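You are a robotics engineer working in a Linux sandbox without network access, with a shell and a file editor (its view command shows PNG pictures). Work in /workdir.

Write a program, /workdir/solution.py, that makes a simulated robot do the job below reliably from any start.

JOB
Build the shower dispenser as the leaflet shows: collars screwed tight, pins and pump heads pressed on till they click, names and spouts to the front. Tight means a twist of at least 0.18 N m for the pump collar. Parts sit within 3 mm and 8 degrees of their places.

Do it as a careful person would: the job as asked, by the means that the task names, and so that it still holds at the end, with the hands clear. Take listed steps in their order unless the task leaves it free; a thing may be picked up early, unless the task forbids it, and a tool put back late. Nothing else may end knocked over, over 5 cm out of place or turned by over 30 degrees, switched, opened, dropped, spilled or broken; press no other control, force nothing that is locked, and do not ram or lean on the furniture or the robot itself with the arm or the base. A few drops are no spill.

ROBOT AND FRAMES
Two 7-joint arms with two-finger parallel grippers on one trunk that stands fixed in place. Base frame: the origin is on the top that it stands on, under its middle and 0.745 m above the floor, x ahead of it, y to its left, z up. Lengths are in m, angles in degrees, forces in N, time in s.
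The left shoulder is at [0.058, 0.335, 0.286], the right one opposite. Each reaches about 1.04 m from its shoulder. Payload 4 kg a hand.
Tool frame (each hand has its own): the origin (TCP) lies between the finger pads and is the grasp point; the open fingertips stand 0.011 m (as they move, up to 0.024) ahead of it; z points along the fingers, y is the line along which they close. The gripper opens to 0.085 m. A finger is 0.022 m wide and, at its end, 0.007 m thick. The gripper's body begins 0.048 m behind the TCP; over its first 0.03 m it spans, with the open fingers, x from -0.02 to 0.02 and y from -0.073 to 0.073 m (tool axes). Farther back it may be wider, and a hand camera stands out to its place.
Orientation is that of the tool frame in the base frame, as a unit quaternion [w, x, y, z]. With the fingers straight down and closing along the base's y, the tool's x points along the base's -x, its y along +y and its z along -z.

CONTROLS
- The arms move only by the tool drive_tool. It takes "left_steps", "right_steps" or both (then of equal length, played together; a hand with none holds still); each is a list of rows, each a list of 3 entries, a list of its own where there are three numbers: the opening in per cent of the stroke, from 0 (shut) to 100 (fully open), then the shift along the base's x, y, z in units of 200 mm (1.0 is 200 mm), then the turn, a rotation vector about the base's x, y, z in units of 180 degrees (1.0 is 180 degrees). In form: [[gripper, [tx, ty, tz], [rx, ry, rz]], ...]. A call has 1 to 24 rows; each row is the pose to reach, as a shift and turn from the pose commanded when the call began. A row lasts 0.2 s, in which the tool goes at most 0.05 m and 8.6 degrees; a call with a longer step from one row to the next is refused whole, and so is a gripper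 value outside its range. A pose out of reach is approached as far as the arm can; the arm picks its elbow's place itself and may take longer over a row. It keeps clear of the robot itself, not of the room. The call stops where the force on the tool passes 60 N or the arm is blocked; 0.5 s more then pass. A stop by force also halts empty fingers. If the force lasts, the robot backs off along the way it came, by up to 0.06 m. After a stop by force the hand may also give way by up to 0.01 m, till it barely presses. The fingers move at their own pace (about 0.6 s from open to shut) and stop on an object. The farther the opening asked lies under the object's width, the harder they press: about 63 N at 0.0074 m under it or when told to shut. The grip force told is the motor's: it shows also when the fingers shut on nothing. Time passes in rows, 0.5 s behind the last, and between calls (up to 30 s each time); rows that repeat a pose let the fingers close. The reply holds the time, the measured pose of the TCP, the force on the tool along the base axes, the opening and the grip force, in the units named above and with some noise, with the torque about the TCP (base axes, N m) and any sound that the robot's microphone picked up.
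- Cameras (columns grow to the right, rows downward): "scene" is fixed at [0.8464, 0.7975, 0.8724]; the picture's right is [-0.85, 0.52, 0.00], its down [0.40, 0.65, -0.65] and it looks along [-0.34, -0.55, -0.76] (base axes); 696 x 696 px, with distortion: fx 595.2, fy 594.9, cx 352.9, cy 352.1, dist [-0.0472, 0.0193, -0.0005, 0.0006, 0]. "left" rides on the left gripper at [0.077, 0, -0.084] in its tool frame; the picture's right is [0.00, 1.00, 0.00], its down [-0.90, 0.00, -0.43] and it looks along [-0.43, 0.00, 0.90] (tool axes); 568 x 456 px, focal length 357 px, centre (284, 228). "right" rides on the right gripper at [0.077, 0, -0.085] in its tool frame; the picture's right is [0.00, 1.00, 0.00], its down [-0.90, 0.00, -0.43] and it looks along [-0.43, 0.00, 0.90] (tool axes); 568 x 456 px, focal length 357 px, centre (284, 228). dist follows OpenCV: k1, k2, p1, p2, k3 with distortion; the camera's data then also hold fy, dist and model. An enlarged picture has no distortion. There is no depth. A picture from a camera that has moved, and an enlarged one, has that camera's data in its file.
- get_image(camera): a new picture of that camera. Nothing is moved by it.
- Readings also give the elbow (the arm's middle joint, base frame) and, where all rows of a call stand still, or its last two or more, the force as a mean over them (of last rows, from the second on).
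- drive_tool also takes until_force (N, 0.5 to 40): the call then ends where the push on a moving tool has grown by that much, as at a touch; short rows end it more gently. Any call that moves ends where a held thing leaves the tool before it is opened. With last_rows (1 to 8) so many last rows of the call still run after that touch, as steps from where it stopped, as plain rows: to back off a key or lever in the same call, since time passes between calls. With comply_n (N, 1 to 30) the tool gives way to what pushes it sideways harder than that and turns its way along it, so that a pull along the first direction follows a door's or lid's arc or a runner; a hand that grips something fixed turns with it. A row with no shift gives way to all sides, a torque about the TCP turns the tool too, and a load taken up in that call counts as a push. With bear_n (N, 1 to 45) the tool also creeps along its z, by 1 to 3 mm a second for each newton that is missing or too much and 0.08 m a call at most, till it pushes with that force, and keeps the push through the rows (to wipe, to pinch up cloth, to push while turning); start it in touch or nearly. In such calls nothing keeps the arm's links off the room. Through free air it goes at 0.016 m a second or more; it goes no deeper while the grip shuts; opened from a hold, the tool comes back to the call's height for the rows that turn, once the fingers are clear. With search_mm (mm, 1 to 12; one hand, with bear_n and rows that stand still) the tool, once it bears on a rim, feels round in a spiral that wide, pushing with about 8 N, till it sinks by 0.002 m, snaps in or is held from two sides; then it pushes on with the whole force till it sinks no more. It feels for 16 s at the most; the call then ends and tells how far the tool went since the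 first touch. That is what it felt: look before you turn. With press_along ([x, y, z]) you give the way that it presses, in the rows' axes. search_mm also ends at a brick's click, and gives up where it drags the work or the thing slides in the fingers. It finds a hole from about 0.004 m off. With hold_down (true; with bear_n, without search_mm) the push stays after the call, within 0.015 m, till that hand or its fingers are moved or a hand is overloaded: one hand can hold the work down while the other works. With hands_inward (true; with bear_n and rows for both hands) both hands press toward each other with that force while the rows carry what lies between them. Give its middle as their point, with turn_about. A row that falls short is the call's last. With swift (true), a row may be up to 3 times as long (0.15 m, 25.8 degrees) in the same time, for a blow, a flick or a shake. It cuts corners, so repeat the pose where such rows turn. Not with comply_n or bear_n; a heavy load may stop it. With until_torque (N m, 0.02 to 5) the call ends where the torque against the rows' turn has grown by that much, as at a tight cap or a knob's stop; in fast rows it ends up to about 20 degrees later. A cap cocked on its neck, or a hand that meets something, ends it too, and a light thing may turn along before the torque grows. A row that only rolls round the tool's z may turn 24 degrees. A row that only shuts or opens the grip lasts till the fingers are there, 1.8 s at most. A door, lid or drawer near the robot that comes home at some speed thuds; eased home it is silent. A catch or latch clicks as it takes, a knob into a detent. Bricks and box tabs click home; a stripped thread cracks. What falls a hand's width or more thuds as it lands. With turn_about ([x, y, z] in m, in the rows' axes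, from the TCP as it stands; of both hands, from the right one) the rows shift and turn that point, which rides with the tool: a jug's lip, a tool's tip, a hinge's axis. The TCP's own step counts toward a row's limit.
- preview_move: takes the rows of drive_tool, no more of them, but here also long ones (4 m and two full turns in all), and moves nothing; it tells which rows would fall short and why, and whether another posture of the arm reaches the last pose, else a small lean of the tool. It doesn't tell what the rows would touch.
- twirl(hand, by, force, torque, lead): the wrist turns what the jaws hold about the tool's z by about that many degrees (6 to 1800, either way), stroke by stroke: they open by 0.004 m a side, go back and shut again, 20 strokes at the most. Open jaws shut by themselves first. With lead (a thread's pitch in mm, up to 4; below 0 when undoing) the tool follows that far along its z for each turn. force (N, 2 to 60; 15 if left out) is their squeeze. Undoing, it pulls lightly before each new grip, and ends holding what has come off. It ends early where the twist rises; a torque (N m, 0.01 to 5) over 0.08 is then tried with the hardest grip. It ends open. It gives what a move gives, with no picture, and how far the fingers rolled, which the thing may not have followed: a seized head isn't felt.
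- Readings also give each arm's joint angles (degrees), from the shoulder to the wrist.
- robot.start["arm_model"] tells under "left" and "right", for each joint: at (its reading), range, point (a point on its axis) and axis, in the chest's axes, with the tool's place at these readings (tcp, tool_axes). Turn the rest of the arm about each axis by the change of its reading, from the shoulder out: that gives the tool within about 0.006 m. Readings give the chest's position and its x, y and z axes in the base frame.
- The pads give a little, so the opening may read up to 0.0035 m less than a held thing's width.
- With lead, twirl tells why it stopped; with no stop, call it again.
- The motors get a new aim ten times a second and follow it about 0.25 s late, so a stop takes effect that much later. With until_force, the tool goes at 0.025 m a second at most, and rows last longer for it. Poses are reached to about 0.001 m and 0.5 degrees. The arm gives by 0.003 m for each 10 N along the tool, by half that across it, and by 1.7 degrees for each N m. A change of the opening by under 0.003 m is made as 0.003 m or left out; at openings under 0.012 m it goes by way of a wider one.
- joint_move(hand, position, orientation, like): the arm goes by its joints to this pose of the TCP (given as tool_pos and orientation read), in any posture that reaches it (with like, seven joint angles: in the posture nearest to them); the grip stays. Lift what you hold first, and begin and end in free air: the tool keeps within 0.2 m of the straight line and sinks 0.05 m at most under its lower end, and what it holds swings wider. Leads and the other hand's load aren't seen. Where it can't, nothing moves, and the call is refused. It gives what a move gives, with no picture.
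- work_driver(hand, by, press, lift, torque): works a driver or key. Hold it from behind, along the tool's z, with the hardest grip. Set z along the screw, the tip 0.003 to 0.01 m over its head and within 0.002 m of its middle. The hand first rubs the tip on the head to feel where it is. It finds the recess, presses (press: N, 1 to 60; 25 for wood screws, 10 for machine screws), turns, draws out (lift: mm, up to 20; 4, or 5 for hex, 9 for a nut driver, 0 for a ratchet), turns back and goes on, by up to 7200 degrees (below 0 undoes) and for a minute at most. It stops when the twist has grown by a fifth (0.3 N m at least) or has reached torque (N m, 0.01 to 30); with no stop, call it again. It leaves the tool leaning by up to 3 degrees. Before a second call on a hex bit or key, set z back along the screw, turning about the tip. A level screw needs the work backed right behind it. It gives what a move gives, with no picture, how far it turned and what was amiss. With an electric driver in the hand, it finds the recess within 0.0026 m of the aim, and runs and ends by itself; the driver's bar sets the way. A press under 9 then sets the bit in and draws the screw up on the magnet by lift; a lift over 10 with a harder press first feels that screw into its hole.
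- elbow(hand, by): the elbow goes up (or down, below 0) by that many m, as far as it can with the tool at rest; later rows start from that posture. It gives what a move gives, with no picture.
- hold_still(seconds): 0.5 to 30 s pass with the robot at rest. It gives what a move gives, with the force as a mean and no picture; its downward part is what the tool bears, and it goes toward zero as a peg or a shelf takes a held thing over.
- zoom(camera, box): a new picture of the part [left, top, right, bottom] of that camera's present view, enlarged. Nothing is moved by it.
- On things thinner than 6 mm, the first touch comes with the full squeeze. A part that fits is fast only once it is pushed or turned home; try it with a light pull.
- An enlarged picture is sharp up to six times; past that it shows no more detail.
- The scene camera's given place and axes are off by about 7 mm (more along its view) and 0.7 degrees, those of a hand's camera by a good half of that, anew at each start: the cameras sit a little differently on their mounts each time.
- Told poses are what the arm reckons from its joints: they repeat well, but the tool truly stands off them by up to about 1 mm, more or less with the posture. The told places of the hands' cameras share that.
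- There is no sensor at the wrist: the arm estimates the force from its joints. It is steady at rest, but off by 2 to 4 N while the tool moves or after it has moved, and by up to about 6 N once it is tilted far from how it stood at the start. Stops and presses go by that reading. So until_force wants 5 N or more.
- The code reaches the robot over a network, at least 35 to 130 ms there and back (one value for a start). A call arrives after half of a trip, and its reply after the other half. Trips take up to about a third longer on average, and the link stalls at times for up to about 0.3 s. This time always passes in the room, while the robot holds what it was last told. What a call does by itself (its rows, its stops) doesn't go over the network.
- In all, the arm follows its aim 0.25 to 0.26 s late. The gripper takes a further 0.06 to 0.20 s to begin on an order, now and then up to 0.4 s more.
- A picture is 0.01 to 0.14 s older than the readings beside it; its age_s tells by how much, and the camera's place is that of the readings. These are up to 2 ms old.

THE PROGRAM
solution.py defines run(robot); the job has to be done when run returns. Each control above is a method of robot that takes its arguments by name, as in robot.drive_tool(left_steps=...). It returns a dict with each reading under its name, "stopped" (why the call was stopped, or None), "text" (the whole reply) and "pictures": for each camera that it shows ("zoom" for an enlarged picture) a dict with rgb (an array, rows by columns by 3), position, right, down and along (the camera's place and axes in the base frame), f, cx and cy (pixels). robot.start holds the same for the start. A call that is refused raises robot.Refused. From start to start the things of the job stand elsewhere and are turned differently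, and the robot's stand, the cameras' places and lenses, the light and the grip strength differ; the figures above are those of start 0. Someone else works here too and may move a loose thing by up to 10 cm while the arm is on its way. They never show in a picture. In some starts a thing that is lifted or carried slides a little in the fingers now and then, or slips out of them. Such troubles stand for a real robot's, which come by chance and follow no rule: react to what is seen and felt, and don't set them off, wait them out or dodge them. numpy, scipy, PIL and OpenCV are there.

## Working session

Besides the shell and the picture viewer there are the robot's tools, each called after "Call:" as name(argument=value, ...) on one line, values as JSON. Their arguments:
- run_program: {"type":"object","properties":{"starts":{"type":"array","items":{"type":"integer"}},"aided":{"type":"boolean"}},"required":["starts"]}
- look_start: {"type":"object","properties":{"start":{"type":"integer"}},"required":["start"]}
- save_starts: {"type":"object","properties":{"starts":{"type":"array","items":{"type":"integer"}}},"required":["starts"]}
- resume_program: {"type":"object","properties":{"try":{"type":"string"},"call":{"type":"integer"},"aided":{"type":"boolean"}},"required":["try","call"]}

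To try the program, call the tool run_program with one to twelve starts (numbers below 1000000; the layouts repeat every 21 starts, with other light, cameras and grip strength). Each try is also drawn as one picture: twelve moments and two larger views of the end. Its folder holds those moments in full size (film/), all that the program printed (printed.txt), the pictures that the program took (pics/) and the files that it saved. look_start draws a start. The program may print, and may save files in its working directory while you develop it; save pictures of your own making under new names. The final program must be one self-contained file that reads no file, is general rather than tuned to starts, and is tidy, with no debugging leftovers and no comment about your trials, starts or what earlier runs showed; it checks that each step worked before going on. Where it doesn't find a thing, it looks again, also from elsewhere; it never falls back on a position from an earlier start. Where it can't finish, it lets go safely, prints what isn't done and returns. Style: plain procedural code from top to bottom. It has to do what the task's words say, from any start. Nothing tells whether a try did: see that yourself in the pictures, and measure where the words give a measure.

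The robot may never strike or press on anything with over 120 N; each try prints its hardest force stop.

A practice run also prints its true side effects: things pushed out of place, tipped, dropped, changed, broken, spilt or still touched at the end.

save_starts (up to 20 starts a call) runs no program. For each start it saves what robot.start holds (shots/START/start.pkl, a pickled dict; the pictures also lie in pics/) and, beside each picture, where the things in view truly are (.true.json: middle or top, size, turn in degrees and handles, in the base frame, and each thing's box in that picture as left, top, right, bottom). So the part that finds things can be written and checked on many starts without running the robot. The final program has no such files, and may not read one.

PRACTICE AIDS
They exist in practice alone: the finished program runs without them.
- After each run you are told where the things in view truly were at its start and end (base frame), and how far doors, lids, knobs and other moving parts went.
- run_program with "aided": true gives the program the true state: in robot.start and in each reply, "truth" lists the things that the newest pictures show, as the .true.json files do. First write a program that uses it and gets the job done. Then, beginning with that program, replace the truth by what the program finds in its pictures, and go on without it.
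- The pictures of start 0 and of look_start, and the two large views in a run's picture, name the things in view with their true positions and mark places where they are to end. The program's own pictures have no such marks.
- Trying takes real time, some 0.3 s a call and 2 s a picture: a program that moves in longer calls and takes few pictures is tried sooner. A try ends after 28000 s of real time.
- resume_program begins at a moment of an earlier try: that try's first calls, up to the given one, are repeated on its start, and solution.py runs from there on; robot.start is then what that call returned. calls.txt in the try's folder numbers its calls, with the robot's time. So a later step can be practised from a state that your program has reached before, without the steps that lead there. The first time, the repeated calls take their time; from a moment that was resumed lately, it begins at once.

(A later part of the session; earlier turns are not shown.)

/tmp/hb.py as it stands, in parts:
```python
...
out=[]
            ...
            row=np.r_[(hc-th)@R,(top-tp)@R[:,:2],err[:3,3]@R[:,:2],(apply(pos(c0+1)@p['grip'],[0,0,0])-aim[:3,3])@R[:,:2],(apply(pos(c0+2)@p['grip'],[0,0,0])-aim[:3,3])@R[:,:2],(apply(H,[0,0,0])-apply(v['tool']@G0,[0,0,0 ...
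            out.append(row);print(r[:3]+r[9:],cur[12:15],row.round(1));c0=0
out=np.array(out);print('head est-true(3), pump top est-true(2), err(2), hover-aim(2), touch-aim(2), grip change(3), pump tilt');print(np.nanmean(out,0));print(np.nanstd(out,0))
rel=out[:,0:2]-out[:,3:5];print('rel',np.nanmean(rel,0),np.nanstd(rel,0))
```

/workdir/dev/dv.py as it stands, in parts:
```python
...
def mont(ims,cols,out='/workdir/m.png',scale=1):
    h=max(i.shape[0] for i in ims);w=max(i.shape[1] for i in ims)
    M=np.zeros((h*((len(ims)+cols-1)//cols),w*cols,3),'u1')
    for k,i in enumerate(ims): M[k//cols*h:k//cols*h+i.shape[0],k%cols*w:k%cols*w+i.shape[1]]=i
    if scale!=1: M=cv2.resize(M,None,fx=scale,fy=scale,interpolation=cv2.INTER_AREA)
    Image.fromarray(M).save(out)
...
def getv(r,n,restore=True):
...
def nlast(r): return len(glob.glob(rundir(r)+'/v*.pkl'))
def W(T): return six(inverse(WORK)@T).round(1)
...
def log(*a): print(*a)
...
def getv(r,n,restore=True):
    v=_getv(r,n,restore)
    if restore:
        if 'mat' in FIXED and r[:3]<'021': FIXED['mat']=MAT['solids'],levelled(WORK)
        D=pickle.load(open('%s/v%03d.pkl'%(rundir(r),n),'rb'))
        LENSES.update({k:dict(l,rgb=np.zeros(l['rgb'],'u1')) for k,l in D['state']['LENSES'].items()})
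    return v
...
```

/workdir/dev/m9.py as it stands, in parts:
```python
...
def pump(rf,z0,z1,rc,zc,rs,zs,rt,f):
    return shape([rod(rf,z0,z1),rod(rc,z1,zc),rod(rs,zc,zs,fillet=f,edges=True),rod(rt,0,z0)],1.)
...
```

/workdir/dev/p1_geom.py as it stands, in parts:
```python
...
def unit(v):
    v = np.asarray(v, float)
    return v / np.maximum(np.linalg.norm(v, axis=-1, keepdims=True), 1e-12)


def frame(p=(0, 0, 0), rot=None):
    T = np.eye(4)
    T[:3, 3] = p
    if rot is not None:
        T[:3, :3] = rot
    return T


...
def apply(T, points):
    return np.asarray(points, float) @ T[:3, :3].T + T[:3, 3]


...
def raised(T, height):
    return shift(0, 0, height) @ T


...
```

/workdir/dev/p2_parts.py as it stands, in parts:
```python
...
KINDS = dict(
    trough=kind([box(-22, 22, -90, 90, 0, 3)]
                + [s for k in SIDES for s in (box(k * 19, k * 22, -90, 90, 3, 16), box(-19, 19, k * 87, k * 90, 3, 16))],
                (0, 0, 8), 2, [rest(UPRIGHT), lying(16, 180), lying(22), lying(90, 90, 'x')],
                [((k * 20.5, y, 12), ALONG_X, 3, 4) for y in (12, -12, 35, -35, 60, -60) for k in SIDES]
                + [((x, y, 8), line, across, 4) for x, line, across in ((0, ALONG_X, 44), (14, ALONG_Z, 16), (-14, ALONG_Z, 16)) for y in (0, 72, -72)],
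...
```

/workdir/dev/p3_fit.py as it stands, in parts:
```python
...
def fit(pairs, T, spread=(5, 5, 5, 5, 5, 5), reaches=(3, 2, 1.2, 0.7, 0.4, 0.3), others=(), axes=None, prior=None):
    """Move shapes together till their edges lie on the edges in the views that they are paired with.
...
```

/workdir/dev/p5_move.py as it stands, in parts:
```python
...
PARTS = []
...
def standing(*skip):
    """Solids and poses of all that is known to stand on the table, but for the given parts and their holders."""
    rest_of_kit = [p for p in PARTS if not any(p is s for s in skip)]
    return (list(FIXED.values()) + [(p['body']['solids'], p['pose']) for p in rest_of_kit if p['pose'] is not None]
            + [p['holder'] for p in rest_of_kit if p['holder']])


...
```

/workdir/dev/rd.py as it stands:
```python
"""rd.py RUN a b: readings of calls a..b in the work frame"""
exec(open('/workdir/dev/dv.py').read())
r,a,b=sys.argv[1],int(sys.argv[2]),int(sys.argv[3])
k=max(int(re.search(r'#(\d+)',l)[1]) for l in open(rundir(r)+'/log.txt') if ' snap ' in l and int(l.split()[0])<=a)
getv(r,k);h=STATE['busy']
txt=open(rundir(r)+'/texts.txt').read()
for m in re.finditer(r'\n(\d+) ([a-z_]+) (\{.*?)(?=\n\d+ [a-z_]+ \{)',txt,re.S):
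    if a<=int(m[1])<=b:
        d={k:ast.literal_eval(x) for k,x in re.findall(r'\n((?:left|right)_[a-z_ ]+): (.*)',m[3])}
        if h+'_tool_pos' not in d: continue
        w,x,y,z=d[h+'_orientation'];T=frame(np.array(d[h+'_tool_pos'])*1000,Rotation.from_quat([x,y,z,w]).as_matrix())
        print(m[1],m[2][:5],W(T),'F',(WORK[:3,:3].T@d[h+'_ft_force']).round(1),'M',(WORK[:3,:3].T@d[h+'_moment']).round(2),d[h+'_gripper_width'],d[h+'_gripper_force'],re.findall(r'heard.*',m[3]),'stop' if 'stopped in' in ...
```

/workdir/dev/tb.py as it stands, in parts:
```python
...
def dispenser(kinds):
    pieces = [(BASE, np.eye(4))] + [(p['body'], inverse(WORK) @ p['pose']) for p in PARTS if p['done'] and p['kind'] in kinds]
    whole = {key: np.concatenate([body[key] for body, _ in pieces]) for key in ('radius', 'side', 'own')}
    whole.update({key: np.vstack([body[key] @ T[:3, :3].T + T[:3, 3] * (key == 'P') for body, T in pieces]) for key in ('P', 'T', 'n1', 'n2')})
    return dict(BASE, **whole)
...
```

```bash
cd /workdir
awk '/^887 drive_tool/{f=1} /^888 /{f=0} f' runs/028_start61/texts.txt | grep -v "^right\|joint\|elbow\|chest" | cut -c1-400; python dev/rd.py 028_start61 883 890; grep -h -B0 -A0 "the left tool went\|the right tool went" runs/02[0-7]*/log.txt | wc -l; for d in runs/02[1-7]_start*; do awk -v d=$(basename $d) '/=====/{p=$0} /feel_round/{sub(/.*===== /,"",p); getline; getline a; print d, p, "|", $3,$4,$5,$6,$7,$8, "|", substr(a,13,30)}' $d/log.txt; done | cut -c1-150 | head -40
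```

```text
887 drive_tool {'bear_n': 10, 'search_mm': 3, 'press_along': [0, 0, -1]} time_s: 1439.9
left_tool_pos: [0.4214, 0.0888, 0.1749]
left_orientation: [0.001, 0.991, -0.131, 0.005]
left_ft_force: [-0.7, 0.9, 5.9]
left_mean force: [-1.73, 1.58, 8.41]
left_moment: [-0.03, 0.12, -0.04]
left_gripper_width: 0.0256
left_gripper_force: 39.0
the left tool went since the first touch: [-0.002, 0.0007, -0.0058]
885 drive [  1.2   0.3 176.5 179.9  -0.4  29.4] F [ 0.1 -0.6  0.6] M [ 0.08  0.08 -0.09] 0.0256 38.7 [] 
886 drive [  1.   -0.1 168.4 180.   -0.3  29.4] F [ 0.4 -0.2  1.3] M [-0.07  0.18 -0.08] 0.0256 38.8 [] stop
887 drive [  -0.4   -1.1  162.6 -180.    -0.5   29.9] F [-1.1  0.1  5.9] M [-0.11  0.06 -0.04] 0.0256 39.0 [] 
888 drive [  -1.6   -1.3  167.  -179.8   -0.1   29.3] F [  0.3  -0.1 -12.2] M [-0.04 -0.01 -0.16] 0.0256 39.2 [] 
889 drive [  1.3  -0.3 201.9 180.   -0.4  29.4] F [-1.7 -0.8 -0.1] M [-0.02  0.01 -0.1 ] 0.0256 39.0 [] 
890 hold_ [   0.2   -0.6  200.3 -179.9   -0.3   29.4] F [-1.3  0.   0.6] M [-0.16  0.06 -0.04] 0.0256 38.7 [] 
407
021_start12 orange name plate | short 0.8434159379729209     |  put orange name plate leg -> 
021_start15 orange name plate | short 1.6973290092766007     |  put orange name plate leg -> 
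021_start15 collar of the green bottle | short 13.808886450160543     |   travel left W[   2.   -62.6 
021_start15 collar of the green bottle | short 7.431185460477849     |  put collar of the green bottl
021_start17 drip grid | short 1.7714897660587496     |   MOVED drive_tool drip grid [
021_start17 green name plate | short 1.3535497508853211     |   MOVED drive_tool name plate 
021_start19 second pin | short 20.19702542048485     |   travel right W[  -7.8   89.2
021_start19 second pin | push_home right 14 -> False cpu0.0 |   short 6.388656767941171
021_start19 collar of the green bottle | short 6.276533734075855     |  put collar of the green bottl
021_start5 green name plate | short 0.8117240042986111     |   MOVED drive_tool name plate 
022_start0 orange name plate | short 1.3929248792126714     |  put orange name plate leg -> 
022_start0 blue name plate | short 1.6883648267204165     |   MOVED drive_tool name plate 
022_start12 orange name plate | short 0.8521996592219807     |  put orange name plate leg -> 
022_start15 drip trough | short -0.09350733040421488     |  put drip trough leg -> True c
022_start15 green name plate | short 2.1373047919610286     |  put green name plate leg -> T
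022_start15 orange name plate | short 1.4675251002684462     |  put orange name plate leg -> 
022_start15 first pin | ## drive_tool {'heard': 'snap'} [-4.3, 4.5, |   push_home left 50 -> True cp
022_start15 collar of the blue bottle | short 6.24216567664979     |  put collar of the blue bottle
022_start16 orange name plate | short 1.809134444818497     |  put orange name plate leg -> 
022_start16 collar of the green bottle | short 6.1982580501113205     |  put collar of the green bottl
022_start4 second pin | short 19.30154381111099     |   travel left W[ -7.9 115.2 16
022_start4 second pin | short 18.08260872319984     |   travel left W[ -8.8 115.6 16
022_start4 second pin | push_home left 14 -> False cpu0.0 |   short 1.0984347200269013
022_start4 second pin | push_home left 14 -> False cpu0.0 |   short 6.098829855087715
022_start5 drip grid | short 9.116837905390454     |   MOVED drive_tool drip grid [
022_start5 green name plate | short 4.380743861708986     |   MOVED drive_tool name plate 
022_start5 collar of the green bottle | short 11.850123440866554     |   travel left W[   0.5  -61.6 
022_start5 collar of the green bottle | short 5.671003435193313     |  put collar of the green bottl
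022_start9 drip trough | short -0.21461550687243403     |  put drip trough leg -> True c
022_start9 green bottle | short 5.318339558341805     |   travel left W[ -0.3 -61.1 17
022_start9 green bottle | short 4.237519322468529     |   travel left W[  0.1 -61.2 17
023_start22 drip trough | short 2.4597963343243094     |  put drip trough leg -> True c
023_start22 collar of the orange bottle | short 6.373085260209592     |  put collar of the orange bott
023_start22 collar of the blue bottle | short 5.574623082074908     |   MOVED drive_tool dosing pump
023_start23 drip trough | short 0.2631910877542225     |  put drip trough leg -> True c
023_start23 second pin | push_home left 14 -> False cpu0.0 |   short 6.41405244796475
023_start23 collar of the green bottle | short 6.163952617119463     |   MOVED drive_tool dosing pump
023_start24 blue bottle | short 0.3199834866173745     |  put blue bottle leg -> True c
023_start24 collar of the orange bottle | short 6.314278904044869     |  put collar of the orange bott
023_start27 drip trough | short -0.009535362678256831     |  put drip trough leg -> True cawk: fatal: cannot open file `runs/026_start100/log.txt' for reading: No such file or directory
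awk: fatal: cannot open file `runs/026_start101/log.txt' for reading: No such file or directory
awk: fatal: cannot open file `runs/026_start102/log.txt' for reading: No such file or directory
awk: fatal: cannot open file `runs/026_start103/log.txt' for reading: No such file or directory
awk: fatal: cannot open file `runs/026_start104/log.txt' for reading: No such file or directory
awk: fatal: cannot open file `runs/026_start105/log.txt' for reading: No such file or directory
awk: fatal: cannot open file `runs/026_start107/log.txt' for reading: No such file or directory
awk: fatal: cannot open file `runs/026_start108/log.txt' for reading: No such file or directory
awk: fatal: cannot open file `runs/026_start109/log.txt' for reading: No such file or directory
awk: fatal: cannot open file `runs/026_start110/log.txt' for reading: No such file or directory
awk: fatal: cannot open file `runs/026_start111/log.txt' for reading: No such file or directory
```

```bash
cd /workdir; python /tmp/hs.py pin | awk '{$2="";$3="";$4="";print}' | sed -e 's/pump.*hover/hover/' | cut -c1-130 | awk 'NR%2==0' | head -34
```

```text
02322    ] 0 hover [-0. -0.1] touch [-0.4 0. 10.9] 11/1 8/5 7/9 6/11 6/13 6/15 end [0. 0.]
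02323    0 hover [ 0.8 -0.6] touch [ 0.4 -0.4 20.7] 7/1 7/8 7/11 7/13 7/17 end [0.2 1.9]
02324    0 hover [0.2 0.2] touch [-0. 0.5 11.8] 12/2 9/4 7/8 6/13 5/18 -0/16! end [ 0.4 -0.4]
02327    0 hover [0.4 0. ] touch [-0.3 -0.1 9.7] 10/3 8/6 6/11 5/17 1/17 -1/21! end [-0. -0.1]
02328    0 hover [0.4 0. ] touch [ 0.3 0.1 12.5] 13/8 12/10 9/6 7/7 6/10 6/12 6/14 end [0.3 0.1]
02329    0 hover [-1.1 0.5] touch [-0.4 -0.3 5. ] 5/8 3/9 -0/12! end [-0.8 -0.3]
02331    0 hover [-0. -0.1] touch [-0.1 0. 6.5] 6/5 6/13 2/12! end [0.1 0.3]
02332    0 hover [-0.6 0.3] touch [-0.2 0.3 7.4] 7/12 6/13 6/15 end [-0. 0.6]
02335    0 hover [-0.3 -0.3] touch [-0.2 0.3 10.2] 10/5 7/7 5/11 4/14 -1/14! end [0.3 0.1]
02339    0 hover [0.3 0.5] touch [ 0.7 -0.1 12.7] 12/3 10/4 8/7 7/14 6/20 -0/15! end [ 1.9 -0.9]
02340    0 hover [0.2 0.1] touch [0.3 0.2 7.2] 7/7 6/13 2/13! end [0.1 0.3]
02341    0 hover [-0.6 0.5] touch [-0.5 -0.1 11.2] 11/1 9/5 6/7 6/13 4/20 -1/17! end [ 0.7 -0.6]
02442    0 hover [0.2 0.9] touch [-0.3 0.4 11.1] 11/4 8/5 7/10 6/14 0/12! end [ 0.3 -0.4]
02443    0 hover [-0.4 -0.1] touch [-0.7 0. 11.1] 12/2 9/6 7/8 6/13 5/18 0/16! end [-0. -0.5]
02444    0 hover [ 0.2 -0.7] touch [-0.6 -0.6 13.2] 13/9 8/6 6/10 5/18 4/23 2/25 -1/27 end [ 0.3 -0.5]
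02445    0 hover [-0.6 0.7] touch [-1.1 0.9 15.3] 14/7 9/4 7/8 6/11 2/11 0/16! end [-0.8 -1.1]
02446    0 hover [-0.3 -0.3] touch [-0.3 -0.2 5.7] 6/8 5/15 1/13! end [ 0.3 -0.3]
02447    0 hover [ 0.2 -0.6] touch [-0.4 -0.6 13.1] 13/3 10/5 8/9 7/15 2/14! end [-0.3 -0.9]
02454    0 hover [-0.5 -0.1] touch [-0.5 0.3 6.2] 6/8 5/16 2/15 0/20! end [-0.5 0. ]
02455    0 hover [ 0.1 -0.1] touch [-0.9 0. 10.3] 10/2 8/4 6/8 5/14 4/20 -1/18! end [0.6 0.4]
02457    0 hover [-0.2 0.3] touch [ 0.9 0.1 12.2] 12/5 9/6 7/11 6/15 5/20 -1/16! end [ 1.3 -0.2]
02458    0 hover [-0. 0.] touch [0.3 0.3 6.4] 6/8 5/13 1/14! end [0.5 0.2]
02459    0 hover [-0.7 0.3] touch [-0.3 0.1 13. ] 13/6 9/8 7/11 6/16 5/22 -0/21! end [0.1 0.1]
027100    0 hover [0.3 1. ] touch [0.3 0.7 6.6] 7/3 6/10 3/11 0/16! end [0.3 0.5]
02760    0 hover [ 0.1 -0.1] touch [-0.5 0.2 10.7] 11/2 8/4 7/8 6/13 4/18 -0/16! end [ 0.1 -0.1]
02761    ] 0 hover [-0.2 1.3] touch [0.5 0.8 6.5] 6/8 5/14 0/11! end [0.7 0.2]
02762    0 hover [ 0. -0.1] touch [-0.2 0.3 12. ] 12/7 9/7 6/10 6/15 4/21 2/22 -2/23 end [ 2.2 -0.4]
02763    0 hover [ 0.4 -0.5] touch [ 0.8 -0.1 6.1] 6/8 5/14 0/12! end [0.9 0. ]
02764    0 hover [-0.3 -0.7] touch [ 0. -0.3 11.1] 12/4 8/5 6/11 5/15 -0/12! end [ 0.3 -0.3]
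02765    0 hover [0.5 0.4] touch [0.3 0.4 6.5] 6/6 6/13 1/12! end [0.3 0.1]
02766    0 hover [0.8 1. ] touch [ 0.7 0.7 11.5] 12/5 8/7 7/10 6/15 5/21 2/24 -2/24 end [ 1.7 -0.1]
02766    0 hover [1.3 2.3] touch [ 0.6 1.8 13.7] 2/-1 2/8 2/13 2/15 end [-0.6 3. ]
```

```bash
cd /workdir; python - <<'E'
s=open('/tmp/hb.py').read()
s=s.replace("            out.append(row);","""            X=v['tool'][:3,0]*[1,1,0];X/=np.linalg.norm(X);others=standing(pump)+[(p['body']['solids'],H)]
            col=[x for x in PARTS if x['kind']=='collar' and x['place'][1,3]==p['place'][1,3]][0]
            free=fit([(v,pump['body'])],pump['pose'],(2,2,2,.2,.2,.5),(1,.7,.5,.4,.3),others)[0]
            nom=fit([(v,pump['body'])],raised(pump['pose'],111.3-W(pump['pose'])[2]),(2,2,.01,.2,.2,.5),(1,.7,.5,.4,.3),others)[0]
            cf=fit([(v,col['body'])],raised(col['pose'],95-W(col['pose'])[2]),(2,2,.01,.2,.2,.5),(1,.7,.5,.4,.3),standing(col)+[(p['body']['solids'],H)])[0]
            row=np.r_[(hc-th)@X,(apply(v['tool']@G0,[18.5,0,9.15])-th)@X,(hc-th)[2],(top-tp)@X,(pc-tp)[2],W(pump['pose'])[2]-111.3,(apply(free,[0,0,31])-tp)@X,W(free)[2]-111.3,(apply(nom,[0,0,31])-tp)@X,(col['pose'][:3,3]-tp)@X,(cf[:3,3]-tp)@X,W(col['pose'])[2]-95]
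            out.append(row);""").replace("print(r[:3]+r[9:],cur[12:15],row.round(1));","")
s=s[:s.index("out=np.array(out)")]+"""out=np.array(out);np.save('/tmp/hb.npy',out)
for n,c in zip('head headG0 headz pump pumpz pumpzW free freez nominal collar collarfit collarz'.split(),out.T): print('%10s %5.2f %4.2f   minus head %5.2f %4.2f  minus G0 %5.2f %4.2f'%(n,np.nanmean(c),np.nanstd(c),np.nanmean(c-out[:,0]),np.nanstd(c-out[:,0]),np.nanmean(c-out[:,1]),np.nanstd(c-out[:,1])))
ok=~np.isnan(out).any(1);print(ok.sum(),np.polyfit(out[ok,5],(out[:,3]-out[:,0])[ok],1))
"""
open('/tmp/hb2.py','w').write(s)
E
python /tmp/hb2.py
```

```text
      head -0.34 0.54   minus head  0.00 0.00  minus G0 -0.23 0.35
    headG0 -0.10 0.74   minus head  0.23 0.35  minus G0  0.00 0.00
     headz -0.09 0.44   minus head  0.25 0.60  minus G0  0.01 0.76
      pump  0.31 0.77   minus head  0.63 0.74  minus G0  0.40 0.78
     pumpz  0.77 0.85   minus head  1.06 1.03  minus G0  0.83 1.09
    pumpzW -0.04 0.64   minus head  0.29 0.89  minus G0  0.06 1.03
      free  0.32 0.77   minus head  0.64 0.75  minus G0  0.41 0.78
     freez -0.01 0.54   minus head  0.32 0.80  minus G0  0.09 0.94
   nominal  0.32 0.76   minus head  0.64 0.71  minus G0  0.41 0.73
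    collar  0.29 0.90   minus head  0.55 0.77  minus G0  0.32 0.77
 collarfit  0.12 0.85   minus head  0.39 0.71  minus G0  0.16 0.70
   collarz  0.99 0.67   minus head  1.40 0.94  minus G0  1.17 1.15
59 [0.38 0.65]
```

```bash
cd /workdir; cat > /tmp/fr.py <<'E'
exec(open('/workdir/dev/dv.py').read())
R={};N={}
for d in sorted(glob.glob('/workdir/runs/02[347]_start*')):
    r=d.split('/')[-1];L=open(d+'/log.txt').read().split('\n')
    txt=open(d+'/texts.txt').read()
    C={int(m[1]):(m[2],m[3]) for m in re.finditer(r'\n(\d+) ([a-z_]+) (\{.*?)(?=\n\d+ [a-z_]+ \{)',txt,re.S)}
    def pos(c,h):
        e={k:ast.literal_eval(x) for k,x in re.findall(r'\n((?:left|right)_[a-z_ ]+): (.*)',C[c][1])}
        w,x,y,z=e[h+'_orientation'];return frame(np.array(e[h+'_tool_pos'])*1000,Rotation.from_quat([x,y,z,w]).as_matrix())
    for i,l in enumerate(L):
        if '=====' in l: cur=l.split('===== ')[1];kind=[k for k in KINDS if k in cur.split(' of')[0]][0];N[kind]=N.get(kind,0)+1
        if ' feel_round ' in l:
            c=int(l.split()[0]);h=l.split()[3];a,b=pos(c-2,h),pos(c,h);x=unit(a[:3,0]*[1,1,0]);y=np.cross([0,0,1],x)
            s=[m for m in L[i:i+12] if ' short ' in m]
            R.setdefault(kind,[]).append(((b-a)[:3,3]@x,(b-a)[:3,3]@y,(b-pos(c-1,h))[2,3],float(s[0].split()[-1]) if s else np.nan))
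for k,v in R.items(): print(k,len(v),'of',N[k],np.mean(v,0),'\n',' '.join(str(np.round(a,1)) for a in v))
E
python /tmp/fr.py
```

```text
trough 7 of 31 [ 0.58  0.33 -4.29  0.64] 
 [ 1.  -3.4 -3.4  2.5] [ 0.3  1.7 -4.3  0.3] [ 0.3  2.7 -4.7 -0. ] [-0.2 -2.2 -4.   0.8] [ 0.8  2.9 -4.   0.7] [ 1.9  4.  -4.6  0.3] [ 0.  -3.4 -5.  -0. ]
collar 99 of 91 [-0.64  0.03 -8.6  24.33] 
 [-3.5 -0.9 -6.2  6.4] [  2.4   1.3 -11.9   5.6] [ 0.2 -1.7 -6.   6.2] [  0.8  -0.6 -12.1   6.3] [ -0.1   0.3 -11.7   6. ] [-3.6 -0.1 -6.1  6.9] [  0.9  -1.8 -11.9   6.7] [-2.3  2.  -6.8  6.2] [-0.7  0.3 -7.2  6.7] [ -3.4  -1.2 -11.7   7.3] [  0.1  -1.  -12.8   5.6] [  0.5  -0.2 -11.9   4.7] [ 0.2  0.3 -6.9  5.8] [-0.2  0.2 -6.8  5.8] [ -0.5   0.4 -12.    6.5] [ -0.3  -0.1 -11.7   6.2] [-3.   1.6 -6.   7.6] [ 1.8 -1.1 -6.5  7.6] [  0.1  -0.  -12.1   6.9] [-0.1 -0.6 -8.   6.6] [  0.1  -0.8 -12.3   4.5] [ -1.2  -0.1 -11.   36.9] [ 0.1 -1.1 -9.8 37.6] [-1.5 -1.  -5.8 32.1] [ 1.8  0.9 -0.2 32.5] [ 1.2 -1.2 -4.2 33.9] [-0.1  3.  -5.5 33.7] [ 1.3  1.8  0.1 50. ] [ 2.9 -0.7  0.6 49.9] [-1.3 -0.5 -5.9 32.5] [-1.4 -0.3 -7.  32.1] [ 1.7  0.6 -4.5 32.9] [-2.1  2.3 -5.8 32.8] [ 1.1  0.4 -8.2 37.8] [-2.5  0.8 -6.4 30.9] [ -1.    0.7 -11.   35.6] [-2.8  0.7 -7.  29.9] [ -2.8   3.  -16.4  21.5] [-3.4 -0.7 -7.1 30.9] [ -2.4   0.1 -15.8  21.7] [ 2.4 -3.1  0.3 47.7] [  0.1   1.1 -10.5  31.8] [ 4.  -0.5  0.2 47.1] [ 3.2 -1.   0.3 47.3] [ -0.7  -1.7 -15.7  20.8] [ 1.   1.1  0.2 48.6] [ 1.8 -2.3  0.1 48.5] [ 2.3 -3.   0.1 48.5] [ 2.5 -0.8  0.4 48.5] [ -1.4   0.4 -12.   34.5] [-1.9 -0.4 -6.9 30.7] [-2.8 -1.6 -6.6 30.8] [-2.4  1.3 -6.4 30.7] [-2.9  1.3 -7.1 30.6] [ -0.8   0.7 -11.   35.9] [ -2.8   0.2 -14.1  30.9] [-2.7  1.8 -6.4 30.6] [ -1.    1.9 -15.   30.3] [ -1.4   0.9 -15.1  30.5] [ -2.3  -0.  -14.   30.4] [ 0.4 -0.2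 -9.2 36.6] [ -2.8   1.  -14.4  30.5] [ -1.1  -0.3 -10.   35.8] [ -1.6   0.1 -11.7  34.1] [-2.2  0.7 -6.3 30.5] [-2.6 -0.3 -6.3 32.4] [ -0.8  -0.2 -14.3  32.1] [-0.8  0.6 -6.2 31.9] [-0.8  0.2 -6.7 31.6] [-1.9  2.4 -6.7 30.1] [-1.1  0.3 -9.6 36.1] [-2.6  0.7 -7.2 30.6] [ 0.6  0.2 -9.5 36.4] [ 0.4  2.6 -5.6 31.5] [-0.6  0.2 -6.4 31.3] [-1.1 -0.2 -9.6 37. ] [ -2.4   0.3 -11.6  34.9] [-1.5 -0.6 -6.3 31.6] [ -4.2   1.5 -16.2  20.6] [ -3.4  -0.3 -16.1  20.8] [-0.5  0.  -9.9 35.6] [ -1.8   0.3 -15.   30. ] [-1.3 -0.8 -9.9 35.8] [-1.2 -0.4 -9.6 36.2] [ -2.3  -1.2 -10.6  35.2] [ -0.8  -0.6 -11.7   6.1] [  0.4  -1.2 -11.7   6.1] [ -0.7  -0.3 -11.2   6.7] [-0.4  1.4 -6.6  6. ] [  2.5   2.3 -12.3   6.9] [  0.1  -0.7 -11.9   5.2] [ -0.1  -4.7 -12.7   6.4] [ -0.1   0.1 -11.9   6.5] [ 0.3  0.1 -8.3  5.7] [-0.6 -0.8 -7.2  6.1] [  0.8  -0.6 -11.8   6.7] [ 0.1 -0.1 -7.   5.8] [ 0.8  0.7 -6.6  6.7] [ 0.4 -0.  -7.3  7.1]
pin 6 of 62 [  1.     0.98 -11.85   6.44] 
 [  2.1  -0.4 -14.4   6.4] [  1.4   5.4 -15.2   6.4] [  0.2   0.3 -10.7   5.8] [ -0.3  -0.1 -12.9   6.1] [ 0.8 -0.7 -5.8 13.4] [  1.9   1.5 -12.1   0.6]
bottle 2 of 93 [ -2.53   1.29 -23.6    0.19] 
 [ -0.8   3.3 -23.5   0.3] [ -4.2  -0.7 -23.7   0.1]
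plate 12 of 93 [ -1.21   0.26 -10.72   1.38] 
 [  0.1   0.3 -11.    1.4] [  0.1   1.1 -11.2   0.3] [ -2.2  -0.7 -10.    2.1] [ -1.9   1.  -10.7   1.6] [ -1.2   0.3 -11.5   1.1] [ -2.8  -1.6 -10.3   0.9] [-1.3 -0.7 -9.9  2.2] [ -2.5   2.  -10.8   1. ] [ -1.5  -0.5 -10.4   1.7] [  0.8   0.  -11.    0.9] [ -0.4  -0.1 -11.1   1.1] [ -1.7   1.9 -10.8   2.1]
grid 1 of 31 [  2.62   0.35 -11.1    1.64] 
 [  2.6   0.4 -11.1   1.6]
head 3 of 89 [ 2.05 -0.98 -0.13 12.06] 
 [-0.5 -0.6 -0.5 11.1] [ 3.2 -1.4  0.  12.6] [ 3.4 -1.   0.1 12.4]
```

```bash
cd /workdir; for d in runs/02[347]_start*; do grep -h "^ *[0-9]* *[0-9.]*  done" $d/log.txt; done | python -c "
import sys,re,numpy as np
Z=dict(trough=6,grid=9,plate=12,bottle=6,bar=89,pin=95,pump=111.3,collar=95,head=132);R={}
for l in sys.stdin:
    n=l.split('done ')[1].split(' W[')[0].split(' of')[0];k=[k for k in Z if k in n][0];v=np.array(l.split('W[')[1].strip(' ]\n').split(),float);R.setdefault(k,[]).append([v[2]-Z[k],np.hypot(v[3],v[4])])
for k,v in R.items(): v=np.array(v);print(k,len(v),'z mean %.2f sd %.2f'%(v[:,0].mean(),v[:,0].std()),np.sort(v[:,0])[-5:].round(1),'tilt',np.sort(v[:,1])[-4:].round(1))
"; awk '$1>=1064 && $1<=1086' runs/027_start61/log.txt | cut -c1-200; grep "snap" runs/027_start61/log.txt | awk '$1>=1086 && $1<=1135 {printf "%s:%s:%s ", $1,$4, $5}'
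```

```text
trough 31 z mean 0.13 sd 0.50 [0.6 0.7 0.9 1.2 1.2] tilt [0.9 1.2 1.2 1.3]
grid 31 z mean 0.44 sd 0.77 [1.3 1.3 1.5 1.7 1.9] tilt [1.2 1.3 1.5 1.6]
plate 93 z mean 0.32 sd 0.61 [1.3 1.3 1.5 1.6 1.7] tilt [1.2 1.5 1.7 5.1]
bottle 93 z mean -0.26 sd 0.46 [0.3 0.5 0.5 0.6 0.6] tilt [0.6 0.7 0.7 1.6]
bar 31 z mean -0.04 sd 0.61 [0.8 0.8 0.9 0.9 1.2] tilt [2.1 3.1 3.4 4.2]
pin 62 z mean 0.40 sd 0.71 [1.6 1.7 1.9 2.1 2.3] tilt [1.6 1.7 1.8 1.9]
pump 93 z mean -0.01 sd 0.69 [1.2 1.2 1.2 1.7 2.7] tilt [1.  1.  1.2 3.6]
collar 90 z mean 0.99 sd 0.67 [1.8 1.9 2.  2.2 2.5] tilt [2.  2.1 2.1 2.3]
head 86 z mean 0.40 sd 0.83 [1.7 1.8 1.9 1.9 1.9] tilt [2.7 2.8 3.2 5.8]
1064 1645.3   snap left #343 f539
1064 1645.3   look_in_hand head of the blue bottle left -> True cpu0.0
1064 1645.3   base [ 0.   0.1  0.  -0.   0.  -0. ]
1064 1645.3   choose_goal head of the blue bottle leg False -> True cpu0.4
1065 1649.7   travel left W[  63.9  293.8   64.4 -179.5  -23.7   87.7] head of the blue bottle -> True cpu0.0
1067 1650.8   snap left #344 f401
1067 1650.8   look_in_hand head of the blue bottle left -> True cpu0.0
1067 1650.8   choose_goal head of the blue bottle leg True -> True cpu0.4
1072 1663.6   travel left W[  40.3 -212.8   75.2 -180.    -0.1  -74.9] head of the blue bottle -> True cpu0.6
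1074 1664.7   snap left #345 f400
1074 1664.7   look_in_hand head of the blue bottle left -> True cpu0.0
1074 1664.7   choose_goal head of the blue bottle leg True -> True cpu0.0
1076 1668.0   ## drive_tool {'stopped': 'stopped in row 4 (left hand): the force on the tool changed by as much as was asked; the commanded pose now li'} [-0.8, 0.5, -0.8] 0.0256 38.5
1076 1668.0   short 12.334416410691567
1078 1669.9   travel left W[  40.4 -212.7   75.2  179.9   -0.2  -74.9] head of the blue bottle -> True cpu0.0
1080 1671.0   snap left #346 f400
1080 1671.0   look_in_hand head of the blue bottle left -> True cpu0.0
1080 1671.0   choose_goal head of the blue bottle leg True -> True cpu0.0
1082 1673.7   short 14.88568816739074
1085 1677.0  put head of the blue bottle leg -> True cpu4.6
1090:scene:#347 1091:scene:#348 1092:scene:#349 1093:scene:#350 1094:scene:#351 1095:scene:#352 1096:scene:#353 1097:scene:#354 1098:scene:#355 1099:scene:#356 1100:scene:#357 1101:scene:#358 1102:scene:#359 1103:scene:#360 1104:scene:#361 1105:scene:#362 1106:scene:#363 1107:scene:#364 1108:scene:#365 1109:scene:#366 1110:scene:#367 1111:scene:#368 1112:scene:#369 1113:scene:#370 1114:scene:#371 1115:scene:#372 1116:scene:#373 1121:left:#374 1122:left:#375 1123:left:#376 1124:left:#377 1125:left:#378 1126:left:#379 1127:left:#380 1128:left:#381 1129:left:#382 1130:left:#383 1131:left:#384 1132:left:#385 1133:left:#386 1134:left:#387 1135:left:#388 
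```

```bash
cd /workdir; python - <<'E'
exec(open('/workdir/dev/dv.py').read())
ims=[]
for r,ns in (('027_start61',(346,347,nlast('027_start61'))),('027_start100',(nlast('027_start100'),))):
    for n in ns:
        v=getv(r,n);im=cv2.resize(v['rgb'],(696,696) if v['name']=='scene' else (696,558));cv2.putText(im,r+' '+str(n),(4,18),0,.6,(255,255,0),2);ims.append(im)
mont(ims,2)
E
```

```text
(no output)
```

View /workdir/m.png

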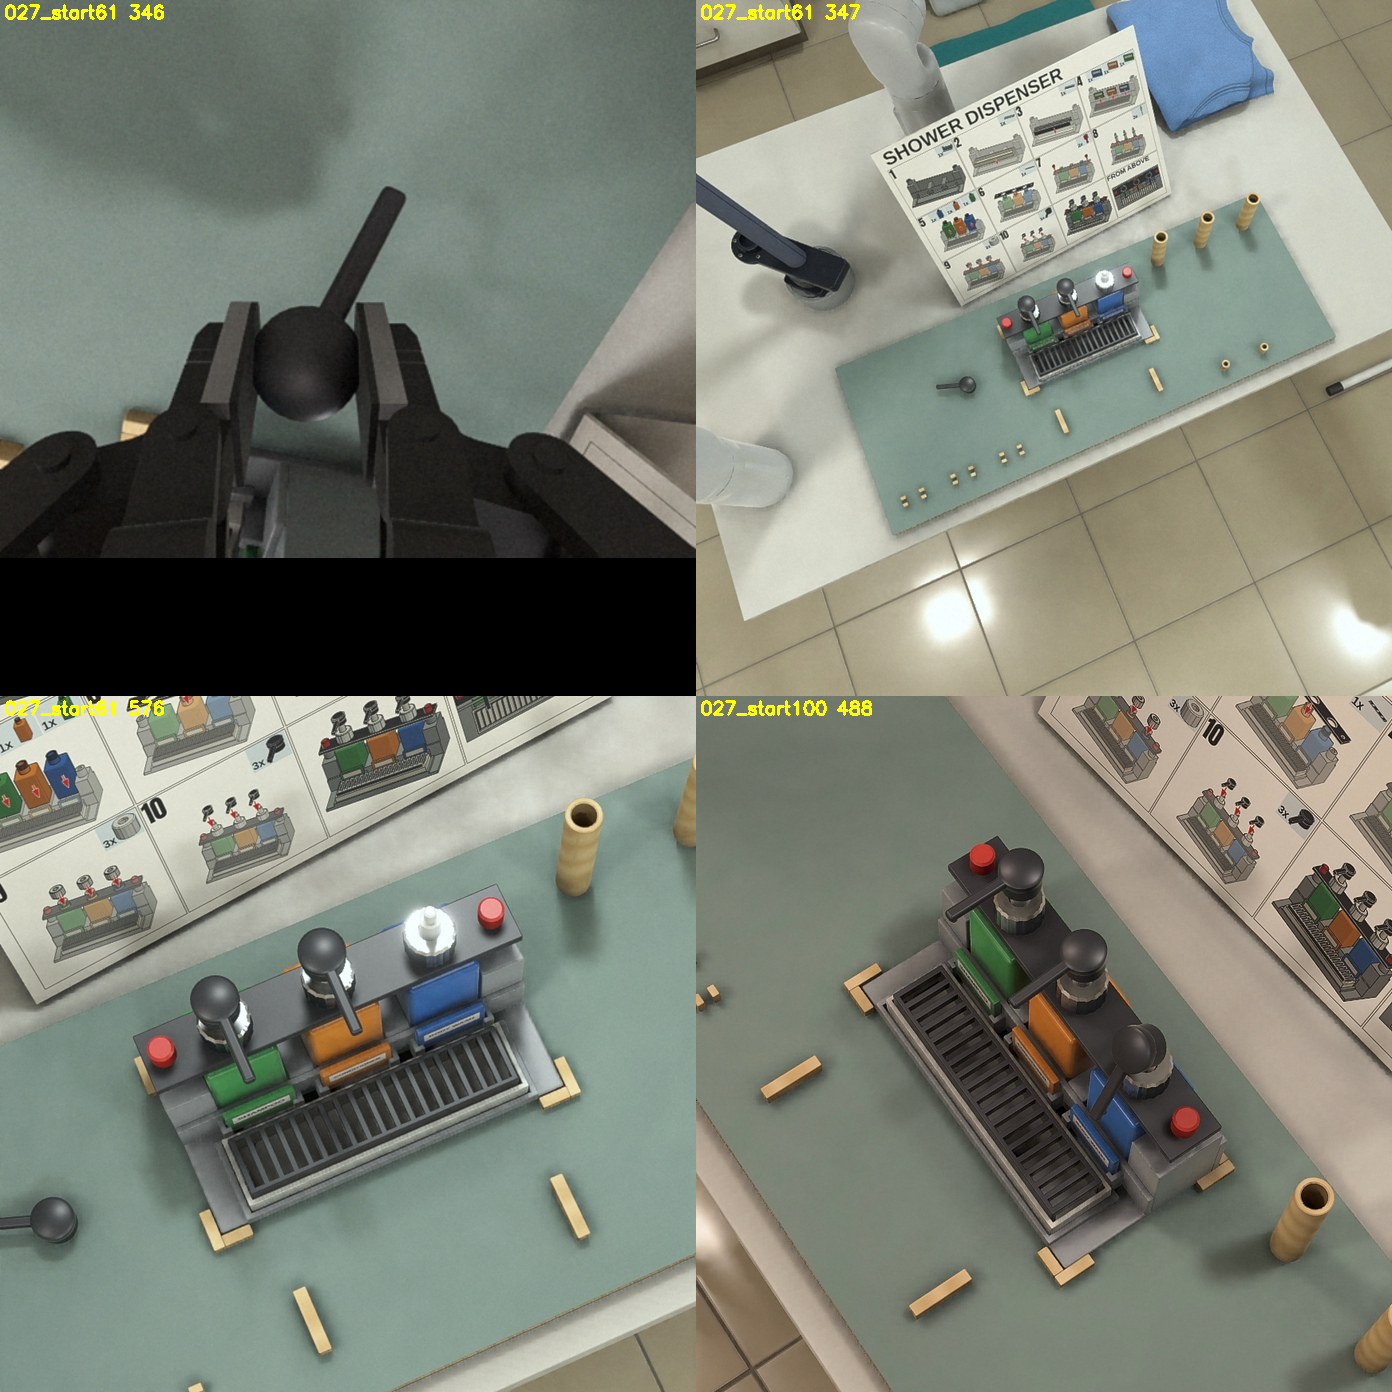

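```bash
cd /workdir && wc -l dev/p*.py
```

```text
     9 dev/p0_head.py
   211 dev/p1_geom.py
   145 dev/p2_parts.py
   164 dev/p3_fit.py
   135 dev/p3b_search.py
   113 dev/p4_arm.py
   244 dev/p5_move.py
   433 dev/p6_look.py
   196 dev/p7_plan.py
   464 dev/p8_work.py
   102 dev/p9_run.py
    12 dev/pm.py
  2228 total
```

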